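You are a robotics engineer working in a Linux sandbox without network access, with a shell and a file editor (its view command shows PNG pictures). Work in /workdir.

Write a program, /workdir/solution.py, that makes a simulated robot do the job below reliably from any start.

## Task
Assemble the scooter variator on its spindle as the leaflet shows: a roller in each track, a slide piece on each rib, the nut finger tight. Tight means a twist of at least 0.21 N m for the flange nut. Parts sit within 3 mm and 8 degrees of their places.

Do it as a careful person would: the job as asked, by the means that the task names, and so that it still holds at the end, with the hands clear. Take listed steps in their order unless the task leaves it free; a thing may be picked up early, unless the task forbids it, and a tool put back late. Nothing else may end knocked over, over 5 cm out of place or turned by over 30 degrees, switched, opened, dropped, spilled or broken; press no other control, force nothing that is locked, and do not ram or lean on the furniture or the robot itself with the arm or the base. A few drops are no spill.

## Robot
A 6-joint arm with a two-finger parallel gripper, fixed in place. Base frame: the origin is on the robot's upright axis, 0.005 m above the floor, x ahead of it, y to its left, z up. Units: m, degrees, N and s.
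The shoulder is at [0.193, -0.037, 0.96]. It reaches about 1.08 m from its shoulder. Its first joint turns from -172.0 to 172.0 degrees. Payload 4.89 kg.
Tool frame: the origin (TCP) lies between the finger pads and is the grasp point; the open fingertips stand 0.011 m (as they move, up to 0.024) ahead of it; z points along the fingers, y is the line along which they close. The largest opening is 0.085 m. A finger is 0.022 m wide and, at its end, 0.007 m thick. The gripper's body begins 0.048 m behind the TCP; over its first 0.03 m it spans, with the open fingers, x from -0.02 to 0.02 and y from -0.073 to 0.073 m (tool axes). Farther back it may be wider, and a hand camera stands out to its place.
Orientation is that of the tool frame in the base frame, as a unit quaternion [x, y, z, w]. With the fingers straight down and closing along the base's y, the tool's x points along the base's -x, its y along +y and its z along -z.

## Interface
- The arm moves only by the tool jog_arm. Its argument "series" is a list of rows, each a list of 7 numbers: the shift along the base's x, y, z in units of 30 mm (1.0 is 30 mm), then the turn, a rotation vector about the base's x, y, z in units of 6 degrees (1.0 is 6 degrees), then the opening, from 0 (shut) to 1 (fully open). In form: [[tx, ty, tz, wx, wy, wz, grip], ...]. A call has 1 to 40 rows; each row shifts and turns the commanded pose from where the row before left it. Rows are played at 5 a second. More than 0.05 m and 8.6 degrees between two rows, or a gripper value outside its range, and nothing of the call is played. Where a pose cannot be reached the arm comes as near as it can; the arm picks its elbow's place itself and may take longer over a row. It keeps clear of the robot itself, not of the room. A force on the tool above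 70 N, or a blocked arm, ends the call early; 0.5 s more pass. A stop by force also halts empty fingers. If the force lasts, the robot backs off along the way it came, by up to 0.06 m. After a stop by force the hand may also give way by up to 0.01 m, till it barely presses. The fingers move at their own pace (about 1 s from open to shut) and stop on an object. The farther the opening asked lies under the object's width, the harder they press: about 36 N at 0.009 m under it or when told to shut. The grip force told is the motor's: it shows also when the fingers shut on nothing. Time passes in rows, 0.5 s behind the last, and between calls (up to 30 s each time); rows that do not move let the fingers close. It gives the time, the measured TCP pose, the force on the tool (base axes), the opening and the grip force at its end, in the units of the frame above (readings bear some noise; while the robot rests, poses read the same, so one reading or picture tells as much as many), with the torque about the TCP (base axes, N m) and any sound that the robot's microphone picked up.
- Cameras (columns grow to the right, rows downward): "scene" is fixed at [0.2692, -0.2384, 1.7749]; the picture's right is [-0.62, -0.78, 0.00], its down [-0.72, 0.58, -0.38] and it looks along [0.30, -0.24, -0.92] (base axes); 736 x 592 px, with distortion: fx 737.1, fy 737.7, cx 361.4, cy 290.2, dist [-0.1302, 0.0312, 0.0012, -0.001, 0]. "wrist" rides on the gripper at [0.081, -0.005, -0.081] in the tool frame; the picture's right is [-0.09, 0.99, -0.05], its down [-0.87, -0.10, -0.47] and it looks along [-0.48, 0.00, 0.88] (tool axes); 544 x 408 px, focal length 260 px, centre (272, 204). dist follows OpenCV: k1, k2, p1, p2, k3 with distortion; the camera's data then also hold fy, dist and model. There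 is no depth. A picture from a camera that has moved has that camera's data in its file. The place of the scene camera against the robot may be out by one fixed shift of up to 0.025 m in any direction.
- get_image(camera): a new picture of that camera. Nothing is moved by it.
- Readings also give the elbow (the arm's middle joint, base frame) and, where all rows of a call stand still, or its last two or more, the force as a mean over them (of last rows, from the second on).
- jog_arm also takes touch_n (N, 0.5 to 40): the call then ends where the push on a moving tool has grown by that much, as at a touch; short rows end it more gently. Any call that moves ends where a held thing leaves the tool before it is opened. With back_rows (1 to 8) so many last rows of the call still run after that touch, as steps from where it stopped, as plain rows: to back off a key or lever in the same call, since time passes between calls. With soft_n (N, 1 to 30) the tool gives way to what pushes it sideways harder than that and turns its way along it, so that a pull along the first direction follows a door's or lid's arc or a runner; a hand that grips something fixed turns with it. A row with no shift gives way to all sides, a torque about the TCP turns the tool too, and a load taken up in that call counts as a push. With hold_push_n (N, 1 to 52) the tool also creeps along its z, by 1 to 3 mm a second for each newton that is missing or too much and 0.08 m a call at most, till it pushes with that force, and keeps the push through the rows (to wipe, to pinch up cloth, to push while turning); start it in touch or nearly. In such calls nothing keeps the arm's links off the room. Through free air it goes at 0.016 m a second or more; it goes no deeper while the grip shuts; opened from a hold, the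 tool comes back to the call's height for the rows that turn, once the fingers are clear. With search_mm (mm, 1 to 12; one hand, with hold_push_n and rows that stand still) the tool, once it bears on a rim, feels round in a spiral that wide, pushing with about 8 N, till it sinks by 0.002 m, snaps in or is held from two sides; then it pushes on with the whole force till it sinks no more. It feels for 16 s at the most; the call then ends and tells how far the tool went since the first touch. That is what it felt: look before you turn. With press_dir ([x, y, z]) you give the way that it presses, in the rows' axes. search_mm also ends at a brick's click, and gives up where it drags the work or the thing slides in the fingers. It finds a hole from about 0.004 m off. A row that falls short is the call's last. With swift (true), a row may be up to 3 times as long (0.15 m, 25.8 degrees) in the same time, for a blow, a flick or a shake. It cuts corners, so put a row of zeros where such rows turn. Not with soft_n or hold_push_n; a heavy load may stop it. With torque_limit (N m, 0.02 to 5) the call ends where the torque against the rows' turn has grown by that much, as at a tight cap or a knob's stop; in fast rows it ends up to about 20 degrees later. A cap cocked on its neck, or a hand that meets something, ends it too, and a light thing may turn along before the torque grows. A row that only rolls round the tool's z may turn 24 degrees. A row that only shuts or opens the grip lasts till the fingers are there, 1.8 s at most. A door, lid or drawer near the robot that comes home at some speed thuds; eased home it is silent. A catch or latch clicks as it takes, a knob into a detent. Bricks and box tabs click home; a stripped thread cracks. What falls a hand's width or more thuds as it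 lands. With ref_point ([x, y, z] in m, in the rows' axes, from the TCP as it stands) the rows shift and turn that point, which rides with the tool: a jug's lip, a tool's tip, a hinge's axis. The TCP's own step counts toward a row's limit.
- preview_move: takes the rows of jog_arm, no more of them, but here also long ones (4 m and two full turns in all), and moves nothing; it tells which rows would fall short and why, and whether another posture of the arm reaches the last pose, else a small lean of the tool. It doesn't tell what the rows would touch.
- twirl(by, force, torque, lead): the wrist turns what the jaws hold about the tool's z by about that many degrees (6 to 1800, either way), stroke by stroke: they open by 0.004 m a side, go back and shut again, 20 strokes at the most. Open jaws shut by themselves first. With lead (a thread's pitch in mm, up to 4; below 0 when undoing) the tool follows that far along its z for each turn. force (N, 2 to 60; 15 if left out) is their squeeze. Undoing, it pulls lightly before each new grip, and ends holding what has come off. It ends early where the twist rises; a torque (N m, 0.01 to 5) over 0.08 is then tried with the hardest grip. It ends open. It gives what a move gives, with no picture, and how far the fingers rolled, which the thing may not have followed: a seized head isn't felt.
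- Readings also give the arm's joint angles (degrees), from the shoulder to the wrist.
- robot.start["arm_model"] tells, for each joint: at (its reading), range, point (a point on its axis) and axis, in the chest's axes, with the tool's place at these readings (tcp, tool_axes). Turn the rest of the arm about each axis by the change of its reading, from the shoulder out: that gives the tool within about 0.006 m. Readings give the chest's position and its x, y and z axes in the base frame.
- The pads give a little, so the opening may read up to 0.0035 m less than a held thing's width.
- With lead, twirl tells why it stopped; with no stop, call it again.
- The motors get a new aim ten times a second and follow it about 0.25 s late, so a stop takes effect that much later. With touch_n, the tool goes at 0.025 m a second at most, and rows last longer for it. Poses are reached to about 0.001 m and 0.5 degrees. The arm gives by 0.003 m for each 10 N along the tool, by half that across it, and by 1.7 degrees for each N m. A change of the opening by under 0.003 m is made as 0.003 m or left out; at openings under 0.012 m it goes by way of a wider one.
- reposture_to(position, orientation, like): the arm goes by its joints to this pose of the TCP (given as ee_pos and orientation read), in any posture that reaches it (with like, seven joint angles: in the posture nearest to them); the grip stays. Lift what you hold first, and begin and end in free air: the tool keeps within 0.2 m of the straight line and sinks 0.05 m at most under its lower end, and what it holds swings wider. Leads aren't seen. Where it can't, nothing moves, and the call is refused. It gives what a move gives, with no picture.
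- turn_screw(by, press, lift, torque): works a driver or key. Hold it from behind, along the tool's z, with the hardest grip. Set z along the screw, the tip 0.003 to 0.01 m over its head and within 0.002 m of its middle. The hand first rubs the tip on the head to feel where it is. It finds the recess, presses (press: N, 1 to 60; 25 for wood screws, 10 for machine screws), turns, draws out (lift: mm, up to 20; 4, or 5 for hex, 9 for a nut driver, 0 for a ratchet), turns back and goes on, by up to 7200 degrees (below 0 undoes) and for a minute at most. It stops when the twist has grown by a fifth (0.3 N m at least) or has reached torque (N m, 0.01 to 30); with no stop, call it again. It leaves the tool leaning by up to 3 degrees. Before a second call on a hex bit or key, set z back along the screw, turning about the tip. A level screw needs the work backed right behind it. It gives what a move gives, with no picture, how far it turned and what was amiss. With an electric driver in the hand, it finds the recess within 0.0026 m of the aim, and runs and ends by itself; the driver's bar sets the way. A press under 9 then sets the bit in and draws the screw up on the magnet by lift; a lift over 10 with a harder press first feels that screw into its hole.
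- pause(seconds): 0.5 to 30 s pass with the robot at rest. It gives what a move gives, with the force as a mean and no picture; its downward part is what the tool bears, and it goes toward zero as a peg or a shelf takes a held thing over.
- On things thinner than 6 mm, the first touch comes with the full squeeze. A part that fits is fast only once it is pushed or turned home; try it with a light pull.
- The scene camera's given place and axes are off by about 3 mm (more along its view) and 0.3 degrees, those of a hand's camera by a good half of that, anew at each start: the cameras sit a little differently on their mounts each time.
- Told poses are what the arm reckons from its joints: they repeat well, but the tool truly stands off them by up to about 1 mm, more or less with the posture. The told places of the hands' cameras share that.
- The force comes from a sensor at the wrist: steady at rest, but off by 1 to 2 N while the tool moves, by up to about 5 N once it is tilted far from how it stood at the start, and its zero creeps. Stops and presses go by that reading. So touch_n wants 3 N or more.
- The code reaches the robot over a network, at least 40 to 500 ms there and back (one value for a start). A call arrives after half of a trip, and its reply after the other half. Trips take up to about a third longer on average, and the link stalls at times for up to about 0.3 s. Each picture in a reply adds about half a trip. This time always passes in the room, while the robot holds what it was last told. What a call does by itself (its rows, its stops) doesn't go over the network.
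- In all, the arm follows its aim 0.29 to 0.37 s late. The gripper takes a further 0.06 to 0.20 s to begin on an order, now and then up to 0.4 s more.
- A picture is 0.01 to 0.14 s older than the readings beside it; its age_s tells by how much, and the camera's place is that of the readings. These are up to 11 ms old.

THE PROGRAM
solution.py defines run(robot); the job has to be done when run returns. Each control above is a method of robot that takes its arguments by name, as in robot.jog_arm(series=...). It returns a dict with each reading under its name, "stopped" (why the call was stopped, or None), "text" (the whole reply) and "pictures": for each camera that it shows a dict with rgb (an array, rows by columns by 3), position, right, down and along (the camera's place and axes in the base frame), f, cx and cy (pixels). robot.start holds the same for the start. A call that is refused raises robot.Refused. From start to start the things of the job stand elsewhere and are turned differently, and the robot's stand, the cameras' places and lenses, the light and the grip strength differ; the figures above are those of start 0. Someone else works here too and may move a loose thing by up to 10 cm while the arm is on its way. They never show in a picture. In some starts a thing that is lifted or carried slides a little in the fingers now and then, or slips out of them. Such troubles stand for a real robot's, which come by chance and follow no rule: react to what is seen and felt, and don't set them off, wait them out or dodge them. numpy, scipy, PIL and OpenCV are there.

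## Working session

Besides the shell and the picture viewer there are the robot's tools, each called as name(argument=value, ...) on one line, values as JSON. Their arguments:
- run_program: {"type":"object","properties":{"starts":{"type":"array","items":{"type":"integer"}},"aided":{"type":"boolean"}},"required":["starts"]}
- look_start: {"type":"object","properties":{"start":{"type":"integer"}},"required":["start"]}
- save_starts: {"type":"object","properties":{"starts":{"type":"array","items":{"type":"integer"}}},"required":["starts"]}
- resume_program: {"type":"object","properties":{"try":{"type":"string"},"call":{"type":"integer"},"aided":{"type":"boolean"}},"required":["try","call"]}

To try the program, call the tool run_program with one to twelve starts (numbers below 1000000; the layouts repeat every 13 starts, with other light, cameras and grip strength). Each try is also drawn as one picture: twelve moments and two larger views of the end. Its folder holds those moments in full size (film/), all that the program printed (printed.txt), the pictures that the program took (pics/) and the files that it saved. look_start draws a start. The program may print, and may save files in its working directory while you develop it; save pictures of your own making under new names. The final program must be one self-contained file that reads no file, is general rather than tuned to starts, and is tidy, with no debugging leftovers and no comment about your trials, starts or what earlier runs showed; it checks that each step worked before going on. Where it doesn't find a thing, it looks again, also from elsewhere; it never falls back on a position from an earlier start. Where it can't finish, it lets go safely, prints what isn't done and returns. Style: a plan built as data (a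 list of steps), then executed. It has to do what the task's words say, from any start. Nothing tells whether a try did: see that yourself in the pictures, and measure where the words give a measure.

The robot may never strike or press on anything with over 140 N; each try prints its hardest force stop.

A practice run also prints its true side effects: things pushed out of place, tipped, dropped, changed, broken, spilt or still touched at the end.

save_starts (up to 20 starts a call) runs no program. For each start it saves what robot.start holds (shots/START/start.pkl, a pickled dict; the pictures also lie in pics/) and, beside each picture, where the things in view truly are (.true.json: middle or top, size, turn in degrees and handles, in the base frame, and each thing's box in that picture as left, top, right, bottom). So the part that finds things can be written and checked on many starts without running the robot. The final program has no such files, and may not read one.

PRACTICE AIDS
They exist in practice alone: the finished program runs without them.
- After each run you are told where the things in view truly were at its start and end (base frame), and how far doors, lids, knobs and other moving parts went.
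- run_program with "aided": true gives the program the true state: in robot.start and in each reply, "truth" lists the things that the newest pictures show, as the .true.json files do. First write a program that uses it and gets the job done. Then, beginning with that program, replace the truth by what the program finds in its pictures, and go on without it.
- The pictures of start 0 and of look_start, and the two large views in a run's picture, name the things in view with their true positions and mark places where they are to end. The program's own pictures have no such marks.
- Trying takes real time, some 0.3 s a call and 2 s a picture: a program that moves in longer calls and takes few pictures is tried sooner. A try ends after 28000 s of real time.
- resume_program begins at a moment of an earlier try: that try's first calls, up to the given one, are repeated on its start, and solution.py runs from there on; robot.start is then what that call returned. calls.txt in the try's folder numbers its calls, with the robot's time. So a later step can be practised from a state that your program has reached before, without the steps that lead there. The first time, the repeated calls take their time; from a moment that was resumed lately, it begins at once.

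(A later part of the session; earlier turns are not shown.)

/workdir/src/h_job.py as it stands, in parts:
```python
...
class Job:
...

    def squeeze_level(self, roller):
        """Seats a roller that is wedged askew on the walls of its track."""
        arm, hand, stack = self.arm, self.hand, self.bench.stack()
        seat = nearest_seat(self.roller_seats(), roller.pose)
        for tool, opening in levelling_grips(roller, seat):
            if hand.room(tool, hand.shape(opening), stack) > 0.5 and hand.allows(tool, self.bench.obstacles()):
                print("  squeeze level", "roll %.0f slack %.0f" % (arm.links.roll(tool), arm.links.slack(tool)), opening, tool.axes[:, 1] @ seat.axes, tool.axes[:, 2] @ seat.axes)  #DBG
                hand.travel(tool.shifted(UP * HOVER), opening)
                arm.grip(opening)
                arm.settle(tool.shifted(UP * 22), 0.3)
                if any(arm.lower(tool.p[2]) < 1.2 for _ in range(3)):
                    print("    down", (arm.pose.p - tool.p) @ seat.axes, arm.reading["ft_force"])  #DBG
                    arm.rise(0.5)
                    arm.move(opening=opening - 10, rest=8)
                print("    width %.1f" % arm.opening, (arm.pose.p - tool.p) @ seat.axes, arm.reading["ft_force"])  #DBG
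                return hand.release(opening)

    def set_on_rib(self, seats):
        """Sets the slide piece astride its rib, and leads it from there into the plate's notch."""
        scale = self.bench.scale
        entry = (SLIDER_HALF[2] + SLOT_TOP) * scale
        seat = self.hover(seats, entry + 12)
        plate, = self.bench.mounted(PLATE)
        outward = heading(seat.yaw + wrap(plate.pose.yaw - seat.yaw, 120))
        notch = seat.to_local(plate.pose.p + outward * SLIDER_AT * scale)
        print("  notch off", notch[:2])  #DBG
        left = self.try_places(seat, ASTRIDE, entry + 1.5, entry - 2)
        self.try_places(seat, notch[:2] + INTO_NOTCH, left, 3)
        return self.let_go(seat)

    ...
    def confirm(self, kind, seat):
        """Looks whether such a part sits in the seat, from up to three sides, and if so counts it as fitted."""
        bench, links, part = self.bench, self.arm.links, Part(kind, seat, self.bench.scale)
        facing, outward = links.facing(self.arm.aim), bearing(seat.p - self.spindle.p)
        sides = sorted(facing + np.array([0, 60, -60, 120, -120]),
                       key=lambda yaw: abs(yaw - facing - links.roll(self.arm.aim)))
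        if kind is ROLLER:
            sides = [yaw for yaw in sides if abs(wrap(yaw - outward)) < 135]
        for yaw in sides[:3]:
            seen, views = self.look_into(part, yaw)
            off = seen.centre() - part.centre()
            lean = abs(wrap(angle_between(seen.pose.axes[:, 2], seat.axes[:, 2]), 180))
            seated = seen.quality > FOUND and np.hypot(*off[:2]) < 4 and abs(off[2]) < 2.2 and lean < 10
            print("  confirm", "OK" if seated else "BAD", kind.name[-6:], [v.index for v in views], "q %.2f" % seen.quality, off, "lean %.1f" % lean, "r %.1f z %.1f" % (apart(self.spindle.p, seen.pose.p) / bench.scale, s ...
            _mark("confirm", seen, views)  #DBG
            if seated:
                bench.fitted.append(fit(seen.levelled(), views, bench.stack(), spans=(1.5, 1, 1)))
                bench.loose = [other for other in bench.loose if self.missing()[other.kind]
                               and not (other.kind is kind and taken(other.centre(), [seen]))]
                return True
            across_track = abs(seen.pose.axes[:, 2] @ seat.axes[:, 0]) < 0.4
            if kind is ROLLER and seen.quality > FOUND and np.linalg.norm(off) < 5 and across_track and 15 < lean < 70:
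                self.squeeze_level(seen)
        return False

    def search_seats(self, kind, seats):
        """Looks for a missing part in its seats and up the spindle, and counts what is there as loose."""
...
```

```bash
cd /workdir && cat src/g_hand.py; sed -n 1,140p src/b_shapes.py
```

```text
# ------------------------------------------------------------------ looking, picking and carrying

HOVER = 45.0                  # how far the hand rises from a grip before it moves sideways
BERTH = 115.0                 # how far from the spindle the hand can turn freely


class Handler:
    """Moves the hand about the bench: looks at parts, picks them up and sets them down."""

    def __init__(self, arm, bench):
        self.arm, self.bench, self.links = arm, bench, arm.links
        self.held = None              # the part in the fingers, in the tool frame
        self.blocked = []             # tool poses at or under which the hand met something

    def shape(self, *openings):
        """Points on the hand and its load, in the tool frame."""
        return np.vstack([BODY_POINTS, *map(finger_points, openings), *([self.held.hull()] if self.held else [])])

    def room(self, tool, points, obstacles, enough=10.0):
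        """How far those points of the hand, and the wrist, would be from the obstacles."""
        wrist = clearance(self.links.wrist_points(tool), obstacles, enough + WRIST_RADIUS) - WRIST_RADIUS
        return clearance(tool.to_world(points), obstacles, wrist)

    def travel(self, goal, opening=None):
        """Goes to the goal from above, by the lowest way that clears everything."""
        arm, frame, obstacles = self.arm, self.bench.frame, self.bench.obstacles()
        start, points = arm.aim, self.shape(arm.opening, arm.opening if opening is None else opening)

        def raised(pose, height):
            lowest = pose.to_world(points)[:, 2].min() - frame.p[2]
            return self.links.nearest(pose.shifted(UP * max(0, height - lowest)))

        def approach():
            """A load is turned beside the variator, and taken round it if it is not to go over it."""
            near = next((p for p in np.linspace(start.p, goal.p, 30) if apart(p, frame.p) < BERTH), goal.p)
            first = bearing(near - frame.p)
            sweep, radius = wrap(bearing(goal.p - frame.p) - first), apart(goal.p, frame.p)
            arc = np.linspace([first, max(apart(near, frame.p), BERTH)], [first + sweep, radius],
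                              2 + int(abs(sweep) / 25))
            return [Pose([*frame.p[:2], start.p[2]] + heading(angle) * out, goal.axes)
                    for angle, out in (arc[:-1] if radius > BASE_HALF else arc[:1])]

        def ways():
            heights = (45, 65, 78, 90, 115, 140)
            away = start.shifted(heading(bearing(start.p - frame.p)) * max(0, BERTH - apart(start.p, frame.p)))
            for height in heights if self.held else ():
                near = approach()
                yield ([raised(pose, 45) for pose in (start, away, near[0])]
                       + [raised(pose, height) for pose in (*near, goal)])
            for height in heights:
                yield [raised(start, height), raised(goal, height)]
            front = frame.to_world([60, -110, 0])
            for height in (55, 115, 160):
                yield [raised(pose, height) for pose in (start, Pose(front, start.axes), Pose(front, goal.axes), goal)]

        rated = []
        for way in ways():
            poses = [pose for a, b in zip(way, way[1:]) for pose in arm.way(a, b, 10)[1:]]
            rated.append((sum((10 - self.room(pose, points, obstacles)) ** 3 for pose in poses), way))
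            if rated[-1][0] < 40:
                break
        way = min(rated, key=lambda pair: pair[0])[1]
        if min(r for r, _ in rated) > 200: print("tight way", [round(r) for r, _ in rated])  #DBG
        if arm.move(*way, goal, opening=opening, pace=25 if self.held else 40):
            if self.held:
                self.check_load()
            print("travel stopped", arm.reading["text"][-300:])  #DBG
            self.blocked.append(goal)
            arm.back_off()
            raise Retry("the arm was stopped on its way")

    def viewpoint(self, part, yaw, slant):
        """A free pose from which the camera sees the part toward yaw, slant off the vertical, or None."""
        centre, points, obstacles = part.centre(), self.shape(FULL_OPENING), self.bench.obstacles()
        axes = self.links.nearest(Pose(centre + UP * 60, downward(yaw))).axes
        top = part.hull()[:, 2].max() - centre[2]
        rings = [centre + UP * z + COMPASS * part.kind.radius for z in (top, 0)]
        heights = max(top + 118, 3.6 * part.kind.radius) + np.arange(0, 100, 15)
        for height, back in itertools.product(heights, (0, 25, 50)):
            eye = centre + UP * height + axes[:, 0] * (height * np.tan(np.radians(slant)) + back)
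            tool = self.links.nearest(Pose(eye - axes @ self.arm.mount.p, axes))
            eye = tool.to_world(self.arm.mount.p)
            if (self.room(tool, points, obstacles) >= 9.9 and not self.was_blocked(tool)
                    and any(hidden(ring, eye, self.bench.solids(part)).mean() < 0.45 for ring in rings)):
                return tool
        return None

    def look_at(self, part, yaw, slants=(0, 36)):
        views = []
        for slant in slants:
            tool = self.viewpoint(part, yaw, slant)
            if tool is not None:
                self.travel(tool, FULL_OPENING)
                views.append(self.arm.look())
        return views

    def look_closely(self, part, yaw, slants=(0, 36)):
        """Views of a part that lie far enough apart to tell its height."""
        views = self.look_at(part, yaw, slants)
        outward = bearing(part.centre() - self.links.shoulder)
        for other in outward + np.array([0, 50, -50, 90, -90, 130, -130]):
            if any(apart(a.camera.p, b.camera.p) > 55 for a, b in itertools.combinations(views, 2)):
                break
            views += self.look_at(part, other, (36,))
        if not views:
            self.bench.doubt(part)
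            raise Retry(f"the {part.kind.name} cannot be seen from anywhere")
        return views

    def inspect(self, part):
        """Measures a loose part anew from close by, and returns it."""
        grip = self.choose_grip(part)
        yaw = lean_and_yaw(grip.tool.axes)[1] if grip else bearing(part.centre() - self.links.shoulder)
        views, screens = self.look_closely(part, yaw), self.bench.solids(part)
        found = best_fit([part], views, 5, screens, **LOOSE)
        if found.quality < 0.75:
            found = max(found, self.bench.recognise(part.kind, part.centre(), views, 12, part),
                        key=lambda guess: guess.quality)
        print("inspect", part.kind.name, [v.index for v in views], "q %.2f" % found.quality, "moved", found.centre() - part.centre(), "foot %.1f" % (found.foot() - self.bench.frame.p[2]), "lean %.1f" % angle_between(found.upmost(), UP), "tilt %.0f" % found.pose.tilt)  #DBG
        _mark("inspect", found, views)  #DBG
        if part.kind is SLIDER and found.quality > GLIMPSED:
            found = self.find_slot(found, part.pose, views, screens)
        gone = views[-1].shows(found.centre())[0] and rate(found, views[-1:], screens) < 0.15
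        if found.quality < GLIMPSED or gone or taken(found.centre(), self.bench.mounted(part.kind)):
            self.bench.doubt(part)
            raise Retry(f"the {part.kind.name} is not where it was seen")
        if part.kind is WASHER and lies_right(found):
            found.pose = self.bench.bedded(found).pose
        elif part.kind.large or not self.bench.uneven(found.centre()):
            level = fit(found.levelled(), views, screens, shift=(1, 1, 1), spans=(1.5, 1, 1))
            if level.quality > found.quality - 0.07:
                found = level
            else: print("  not level", "%.2f" % level.quality)  #DBG
        part.pose, part.quality = found.pose, found.quality
        return part

    def find_slot(self, slider, before, views, screens):
        """Turns a slide piece's pose to where its slot is seen, looking from more sides if need be.

        Lying on its side it shows no slot; then it counts as turned the way it was before.
        """
        flat = [axis * sign for axis in slider.pose.axes.T[[0, 2]] for sign in (1, -1) if abs(axis[2]) < 0.7]
        sides = sorted((bearing(-face) for face in flat),
                       key=lambda yaw: -abs(wrap(yaw - lean_and_yaw(self.arm.aim.axes)[1])))
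        while True:
            turned = [slider.at(slider.pose @ Pose([0, 0, 0], turn(axis * 180))) for axis in (0 * EX, EX, EY, UP)]
            evidence = np.array([0.005 * np.sum(guess.pose.axes * before.axes) for guess in turned])
            if len(flat) < 4:
                evidence += [slot_evidence(guess, views, screens) for guess in turned]
            print("  slot", evidence, [v.index for v in views])  #DBG
            second, best = np.sort(evidence)[-2:]
            if best - second > 0.09 or len(sides) in (0, 4):
                return fit(turned[evidence.argmax()], views, screens, **LOOSE)
            views += self.look_at(slider, sides.pop(0), (42,))
            slider = fit(slider, views, screens, **LOOSE)

    def choose_grip(self, part, seats=None, expected=()):
        """The best grip that the arm reaches with the hand clear; final only if a seat can be reached with it."""
        obstacles, out = [*self.bench.obstacles(part), *expected], self.bench.way_out(part)
        near = [solid for solid in obstacles if solid.distance(part.centre()) < 130]
        second_best = None
        for option in sorted(grip_options(part),
                             key=lambda g: g.cost + 0.03 * abs(self.links.roll(Pose(part.pose.p, g.axes)))):
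            if second_best and not option.final:
                break
            if not self.links.reaches(Pose(part.centre() - option.axes[:, 2] * 22 + UP * HOVER, option.axes)):
                continue
            grip = next(filter(None, (placed_grip(part, option, gap, near, out) for gap in (4.0, 2.5, 1.3))), None)
            if grip and self.allows(grip.tool, obstacles):
                if not grip.final or seats is None or self.aims(part.at(grip.tool.inverse() @ part.pose), seats):
                    return grip
                second_best = second_best or replace(grip, final=False)
        return second_best

    def allows(self, tool, obstacles):
        """Whether the arm can come down to the pose, with the wrist not leaning out beside the work."""
        frame, above = self.bench.frame, tool.shifted(UP * HOVER)
        known = frame.to_local(np.vstack([*self.bench.footprints, tool.p]))[:, 0]
        wrist = frame.to_local(self.links.wrist_joints(tool)[0])[0]
        return (known.min() - 20 < wrist < known.max() + 20 and self.links.reaches(tool) and self.links.reaches(above)
                and self.room(tool, BODY_POINTS, obstacles) > 6 and not self.was_blocked(above))

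    def was_blocked(self, tool):
        return any(np.linalg.norm(tool.p - other.p) < 3 and np.linalg.norm(rotvec_of(tool.axes @ other.axes.T)) < 20
                   for other in self.blocked)

    def aims(self, held, seats):
        """The seats that the arm can bring a held part to, the nearest and most comfortable first."""
        tools = [(seat @ squared(held).pose.inverse(), seat) for seat in seats]
        tools.sort(key=lambda pair: apart(pair[1].p, self.arm.aim.p) + 0.2 * abs(self.links.roll(pair[0])))
        return [seat for tool, seat in tools
                if tool.axes[2, 2] < -0.9 and self.links.reaches(tool.shifted(UP * HOVER))]

    def reach_for(self, part, grip):
        """Lowers the open fingers to the grip's height; returns the way left."""
        arm, tool, opening = self.arm, grip.tool.shifted(grip.out), grip.opening
        lowest = tool.to_world(finger_points(opening))[:, 2].min()
        self.travel(tool.shifted(UP * HOVER), opening)
        arm.grip(opening)
        arm.settle(tool.shifted(UP * (part.solids()[-1].rims()[:, 2].max() - lowest + 4)), 0.5)
        if part.kind is WASHER and grip.final:
            left = arm.lower(tool.p[2] - 5, force=3, pace=1) - 5
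            part.pose = part.pose.shifted(UP * np.clip(left, -1, 1))
        else:
            left = arm.lower(tool.p[2])
            if arm.reading["stopped"]:
                arm.rise(0.3)
        return left

    def draw_out(self, part, out):
        """Feels its way under the disc as far as the fingers go, shuts them and comes back with the part."""
        arm, outside = self.arm, self.arm.aim
        arm.move(outside.shifted(-out - 7 * unit(out)), pace=1, touch_n=3)
        inside = arm.aim.shifted(0.5 * unit(out))
        print("  went in", outside.p - inside.p, out, arm.reading["stopped"])  #DBG
        arm.move(inside.shifted(-UP), pace=1, touch_n=3)
        arm.grip(0)
        arm.move(inside, outside, pace=1, touch_n=15)
        part.pose = part.pose.shifted(arm.aim.p - inside.p + UP)

    def pick(self, part, grip):
        """Takes the part with that grip, and sees how it sits in the fingers."""
        arm = self.arm
        print("pick", part.kind.name, "final", grip.final, "lean", lean_and_yaw(grip.tool.axes)[0].round(), "roll %.0f" % self.links.roll(grip.tool), "open %.1f" % grip.opening, "tips %.1f" % (grip.tool.to_world(finger_points(grip.opening))[:, 2].min() - self.bench.frame.p[2]), "OUT" * int(grip.out.any()))  #DBG
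        width = np.ptp(part.solids()[-1].rims() @ grip.tool.axes[:, 1])
        left = self.reach_for(part, grip)
        if left > 2.2:
            self.blocked.append(grip.tool.shifted(UP * HOVER))
            arm.rise(HOVER)
            raise Retry("the fingers met something on the way down")
        if grip.out.any():
            self.draw_out(part, grip.out)
        else:
            # A hard squeeze would flip the thin washer out from under the pads.
            arm.grip(max(width - 4.5, 0) if part.kind is WASHER else 0)
        if not arm.holds or abs(arm.opening - width) > (4 if grip.final else 8):
            print("  width %.1f for %.1f, left %.1f" % (arm.opening, width, left))  #DBG
            self.release(grip.opening)
            self.bench.doubt(part)
            raise Retry("the fingers did not close on the part as planned")
        self.bench.loose.remove(part)
        view = arm.look()
        guess = part.at(part.pose.shifted(-view.tool.axes[:, 1] * view.tool.to_local(part.centre())[1]))
        frame = downward(lean_and_yaw(view.tool.axes)[1])
        seen = fit(guess, [view], self.bench.solids(), (2, 0.3, 0.05), (0.01, 0.01, 3), frame=frame)
        self.held = part.at(view.tool.inverse() @ seen.pose)
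        if grip.final:
            self.held = squared(self.held)
        print("  left %.1f width %.1f" % (left, arm.opening), "view", view.index, "q %.2f" % seen.quality, "before", view.tool.to_local(part.centre()), "after", self.held.centre(), "dyaw %.1f" % wrap(seen.pose.yaw - part.pose.yaw))  #DBG
        _mark("pick", seen, [view])  #DBG
        arm.rise(HOVER)
        self.check_load()

    def check_load(self):
        if not self.arm.holds:
            print("LOST", self.arm.reading["stopped"], self.arm.reading["clock"], self.bench.frame.to_local(self.arm.pose.p))  #DBG
            self.release(self.arm.opening + 3.5, 10)      # the fingers may have shut on the spindle instead
            raise Retry("the part slipped out of the fingers")

    def check_hold(self):
        """Looks whether the held part has slid in the fingers, and notes where it is; returns the view."""
        self.check_load()
        view = self.arm.look()
        before = self.held.at(view.tool @ self.held.pose)
        now = max((fit(before.at(before.pose.shifted(-UP * sunk)), [view], frame=view.tool.axes,
                       shift=(0.7, 0.2, 2), twist=(0.01, 3, 2)) for sunk in (0, 2.5, 5)),
                  key=lambda part: part.quality)
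        moved = np.median(np.linalg.norm(view.project(now.hull()) - view.project(before.hull()), axis=1))
        slid = moved > 1.5 and now.quality > max(rate(before, [view]) + 0.08, GLIMPSED)
        print("  in hand", view.index, view.tool.to_local(now.centre()) - self.held.centre(), rotvec_of(now.pose.axes @ before.pose.axes.T) @ view.tool.axes, "q %.2f %.2f" % (rate(before, [view]), now.quality), "px %.1f open %.1f" % (moved, self.arm.opening), "SLID" if slid else "")  #DBG
        _mark("hold", now, [view])  #DBG
        if slid:
            self.held = now.at(view.tool.inverse() @ now.pose)
        return view

    def release(self, opening=None, rise=HOVER):
        self.arm.grip(opening or self.arm.opening + 7)
        self.held = None
        self.arm.rise(rise)

    def parking(self, level):
        """Places for the held part, lying like that, with the tool's pose for each; the best first."""
        bench, fingers = self.bench, finger_points(self.arm.opening + 8)
        for spot, spin in itertools.product(bench.free_spots(level)[:200], sorted(range(-180, 180, 30), key=abs)):
            part = level.turned(turn(UP * spin)).resting(spot)
            tool = part.pose @ self.held.pose.inverse()
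            tool = tool.shifted(UP * max(-0.7, spot[2] + 0.6 - tool.to_world(fingers)[:, 2].min()))
            if (self.links.slack(Pose(spot + UP * 90, downward(0))) > 35 and abs(self.links.roll(tool)) < 150
                    and self.allows(tool, bench.obstacles())
                    and clearance(tool.to_world(fingers), bench.solids() + bench.walls) > 5):
                yield part.levelled().resting(spot), tool

    def set_down(self, up=None):
        """Puts the held part down where it is easy to take, with up (in the tool frame) upward."""
        arm = self.arm
        now = self.held.at(arm.pose @ self.held.pose)
        level = now.levelled() if up is None else now.turned(swing(arm.pose.axes @ up, UP))
        for part, tool in self.parking(level):
            grip = self.choose_grip(part)
            if grip and (grip.final or grip.up[2] < 0.5):
                self.travel(tool.shifted(UP * HOVER))
                self.check_load()
                arm.move(tool.shifted(UP * 10), pace=12)
                arm.lower(tool.p[2], pace=2)
                left = arm.pose.p[2] - tool.p[2]  #DBG
                print("  set down", self.bench.frame.to_local(part.centre()), "left %.1f" % left, "lean", lean_and_yaw(tool.axes)[0].round(), "drop %.1f" % (self.held.at(arm.pose @ self.held.pose).foot() - part.foot()))  #DBG
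                self.release()
                part.quality = 1.0
                self.bench.loose.append(part)
                return part
        raise Failed("there is no free spot for the " + level.kind.name)


# ------------------------------------------------------------------ models of the parts
# An edge sample is a row: point, tangent, the normals of its two faces, kind, weight and
# its lighter side as seen from above (1 left, -1 right, 0 either).

SHARP, OUTLINE = 0, 1


def line(a, b, first=UP, second=UP, kind=SHARP, weight=1.0, step=1.6, light=0):
    a, b = np.array(a, float), np.array(b, float)
    count = max(2, int(np.linalg.norm(b - a) / step))
    points = a + (b - a) * np.linspace(0, 1, count + 2)[1:-1, None]
    return np.c_[points, np.tile([*unit(b - a), *first, *second, kind, weight, light], (count, 1))]


def strip(a, b, half, step):
    """Both edges of a narrow, light top face that runs along x."""
    return np.vstack([line(a + EY * half * side, b + EY * half * side, step=step, light=-side)
                      for side in (-1, 1)])


def circle(radius, z, face=UP, side=0, kind=SHARP, weight=1.0, count=24, arc=(0, 360), at=(0, 0), light=0):
    """A level circle between a flat face and a wall that faces out (side 1) or in (-1)."""
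    out = np.array([heading(a) for a in np.linspace(*arc, 2 * count + 1)[1::2]])
    flat = np.tile(face, (count, 1))
    return np.c_[out * radius + [*at, z], np.cross(UP, out), flat, out * side if side else flat,
                 np.tile([kind, weight, light], (count, 1))]


def around(count, edges, start=0.0):
    """The edges repeated evenly about the z axis."""
    edges = np.vstack(edges)
    return np.vstack([np.c_[(edges[:, :12].reshape(-1, 3) @ turn(UP * a).T).reshape(-1, 12),
                            edges[:, 12:]] for a in start + np.arange(count) * 360 / count])


def barrel(radius, low, high, weight=1.0, step=2.0):
    """The outline of an upright cylinder's wall."""
    return around(40, [line([radius, 0, low], [radius, 0, high], heading(-4.5), heading(4.5),
                            OUTLINE, weight, step)])


def box(half):
    edges = []
    for i, j, k in ((0, 1, 2), (1, 2, 0), (2, 0, 1)):
        for a, b in itertools.product((-1, 1), repeat=2):
            first, second, along = a * np.eye(3)[i], b * np.eye(3)[j], np.eye(3)[k]
            edges.append(line((first + second - along) * half, (first + second + along) * half,
                              first, second))
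    return np.vstack(edges)


def block(half, low, high, at=(0, 0), yaw=0.0):
    return Solid(Pose([at[0], at[1], low], turn(UP * yaw)), high - low, 0, half)


STANDING, LYING, SIDEWAYS, INVERTED = np.eye(3), turn(EX * 90), turn(EY * 90), turn(EX * 180)


@dataclass(eq=False)
class Kind:
    """A kind of part. Its z axis is its axis of symmetry, upright when it stands."""
    name: str
    edges: np.ndarray
    solids: list              # the last one is what the pads take hold of
    bite: float = 0.0         # how far the fingertips go down over it
    offset: float = 0.0       # how far from the pads' middle it is held for fitting
    rests: tuple = ((STANDING, 0),)   # ways to lie, each with the turn after which it looks the same
    rings: tuple = ()         # radius and height over the bench of the circles that give it away
    colour: tuple = None      # mix of red, green and blue in which it alone stands out
    centred: bool = True      # whether the spindle goes through it

    def __post_init__(self):
        self.edges = np.vstack(self.edges)
        points = self.edges[:, :3]
        self.radius = np.hypot(points[:, 0], points[:, 1]).max()
        self.large = bool(self.radius > 20)       # small parts may lie on it
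        self.low = min(s.pose.p[2] for s in self.solids)
        self.high = max(s.pose.p[2] + s.height for s in self.solids)


BASE_HALF, BASE_TOP, BOLT_AT, DISC_LOW, DISC_TOP, SPINDLE_TOP = 62.0, 5.6, 52.3, 23.0, 38.0, 95.8
TRACK_FLOOR, RIM_TOP, HUB_TOP, HUB_RADIUS, RIB_TOP = 10.7, 28.4, 31.1, 13.3, 38.0
ROLLER_RADIUS, ROLLER_HALF = 7.5, 6.2
SLIDER_HALF, SLOT_TOP = np.array([5.72, 4.8, 8.0]), 1.3
NOTCH_INNER, NOTCH_HALF = 30.1, 5.25
ROLLER_AT, SLIDER_AT = 22.0, 36.6     # from the spindle's axis
RAMP_AT = 33.8                        # the upper end of a track, for a roller
GREEN = (-1.6, 1.4, 0.2)
VARIATOR = cylinder(46, 0, 84)        # the room that it takes when it is complete
RECESS = cylinder(46, 0, DISC_LOW)    # under the base's disc

BASE = Kind("spindle base", [
    circle(45.9, 28.6, count=72), circle(4.65, SPINDLE_TOP, count=16), barrel(5.7, 42, 80, step=4),
    around(4, [line([BASE_HALF, -55, BASE_TOP], [BASE_HALF, 55, BASE_TOP], weight=0.6, step=6),
               circle(5.0, 10.5, count=10, at=(BOLT_AT, BOLT_AT))])],
    [block((BASE_HALF, BASE_HALF), 0, BASE_TOP), cylinder(46, DISC_LOW, 29),
     cylinder(36, 0, 33), cylinder(20, 0, DISC_TOP), cylinder(6, 0, SPINDLE_TOP),
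     *(cylinder(6.5, 0, 10.5, (a * BOLT_AT, b * BOLT_AT)) for a in (-1, 1) for b in (-1, 1))])
BOARD = Kind("parts board", [
    around(2, [line([80, -100, 10], [80, 100, 10], step=6), line([-80, 100, 10], [80, 100, 10], step=6)])],
    [block((80, 100), 0, 10), block((20.5, 3.5), 0, 20, (55, -70)),
     *(block((71, 2.2), 0, 12.5, (0, y)) for y in (7, 23, 62, 78))])
BUSH = Kind("drive bush", [
    circle(9.45, 33.1, UP, 1, count=32), circle(6.0, 32.2), barrel(9.55, 0, 33, step=2.5),
    circle(9.45, 0.1, -UP, 1, count=32), circle(6.0, 1.0, -UP)],
    [cylinder(9.6, 0, 33.2)], bite=18, rests=((STANDING, 0), (LYING, 180)),
    rings=((9.5, 33), (6.35, 33)))
PULLEY = Kind("sliding pulley", [
    circle(45.9, RIM_TOP, count=60, light=1), circle(43.0, RIM_TOP, count=48, light=-1),
    circle(9.8, HUB_TOP, light=-1),
    around(6, [strip([inner, y, low], [outer, y, high], 0.87, 2.4) for y in (-7.65, 7.65)
               for inner, low, outer, high in ((15, 16.5, 23, 16.5), (26, 16.7, 41, 24.5))], start=30),
    around(3, [strip([35.5, 0, 37.1], [43.3, 0, 37.1], 1.1, 1.2)]
           + [line([x, y, low], [x, y, 36.1], EX * out, EY * np.sign(y), OUTLINE, step=2.5)
              for x, low, out in ((34.5, 18, -1), (43.6, 29, 1)) for y in (-1.35, 1.35)])],
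    [cylinder(46, 0, 16), *(cylinder(46, 0, top, bore=r) for r, top in ((31, 19), (37, 22), (43.3, RIM_TOP))),
     *(block((4.75, 1.35), 0, RIB_TOP, heading(a) * 39.25, a) for a in (0, 120, 240)),
     cylinder(HUB_RADIUS, 16, HUB_TOP)], bite=12, rests=((STANDING, 120),),
    rings=((45.9, RIM_TOP), (12.6, HUB_TOP), (9.8, HUB_TOP)))
ROLLER = Kind("roller", [
    *(circle(ROLLER_RADIUS - 0.4, ROLLER_HALF * end, UP * end, 1, OUTLINE) for end in (1, -1)),
    barrel(ROLLER_RADIUS, -ROLLER_HALF, ROLLER_HALF, step=1.3)],
    [cylinder(ROLLER_RADIUS, -ROLLER_HALF, ROLLER_HALF)], bite=4.4, offset=9.5,
    rests=((LYING, 180), (STANDING, 0)), colour=GREEN, centred=False)
PLATE = Kind("ramp plate", [
    circle(12.25, 13.0), circle(5.9, 13.0, count=16),
    around(3, [circle(42, 3.0, count=20, arc=(9, 111)),
               line([NOTCH_INNER, -NOTCH_HALF, 3.0], [NOTCH_INNER, NOTCH_HALF, 3.0]),
               *(line([NOTCH_INNER, y, 3.0], [41.5, y, 3.0]) for y in (-NOTCH_HALF, NOTCH_HALF))])],
    [cylinder(42, 0, 3.0), cylinder(12.25, 3.0, 13.1)], bite=8.2, rests=((STANDING, 120),),
    rings=((42, 3.0), (12.25, 13.0), (5.9, 13.0)))
SLIDER = Kind("slide piece", [box(SLIDER_HALF)],
              [block(SLIDER_HALF[:2], -SLIDER_HALF[2], SLIDER_HALF[2])], bite=6.5,
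              rests=((STANDING, 180), (LYING, 180), (SIDEWAYS, 180)), centred=False)
WASHER = Kind("thrust washer", [
    *(circle(12.4, 1.35 * end, UP * end, 1, OUTLINE, count=40) for end in (1, -1)),
    *(circle(6.4, 1.35 * end, UP * end, -1, OUTLINE) for end in (1, -1))],
    [cylinder(12.5, -1.4, 1.4)], bite=2.7, rests=((STANDING, 0), (turn(EY * 25), 360)),
```

```bash
cd /workdir && cp -r src /tmp/src_ctx11_squeeze && cp /tmp/src_ctx10/f_grips.py src/f_grips.py && python - <<'EOF'
s=open('src/h_job.py').read()
a=s.index('    def squeeze_level'); b=s.index('    def set_on_rib')
s=s[:a]+s[b:]
a=s.index('            across_track = abs('); b=s.index('        return False\n\n    def search_seats')
s=s[:a]+s[b:]
open('src/h_job.py','w').write(s)
EOF
diff -r src /tmp/src_ctx10; ./build.sh final; awk 'length>120' solution.py | wc -l; python -m pyflakes solution.py 2>&1 | head; cp solution.py /tmp/solution_final_056.py
```

```text
diff -r src/h_job.py /tmp/src_ctx10/h_job.py
304c304
<             """Where the roller is when it bears on the ramp, or the fingertips on the pulley's rim."""
---
>             """Where the roller is when the fingertips rest on the pulley's rim."""
306c306
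<             return Pose(rim - UP * min(hand.held.pose.p[2] - tip_reach(arm.opening), 3), seat.axes)
---
>             return Pose(rim - UP * (hand.held.pose.p[2] - tip_reach(arm.opening)), seat.axes)
320c320
<             enough = min(max(left - 1.6, enough + 0.4), 3.2)       # well under the top of a wall
---
>             enough = np.clip(left - 1.6, enough, 3.5)       # well under the top of a wall
2165 solution.py
0
python3.13: No module named pyflakes
```

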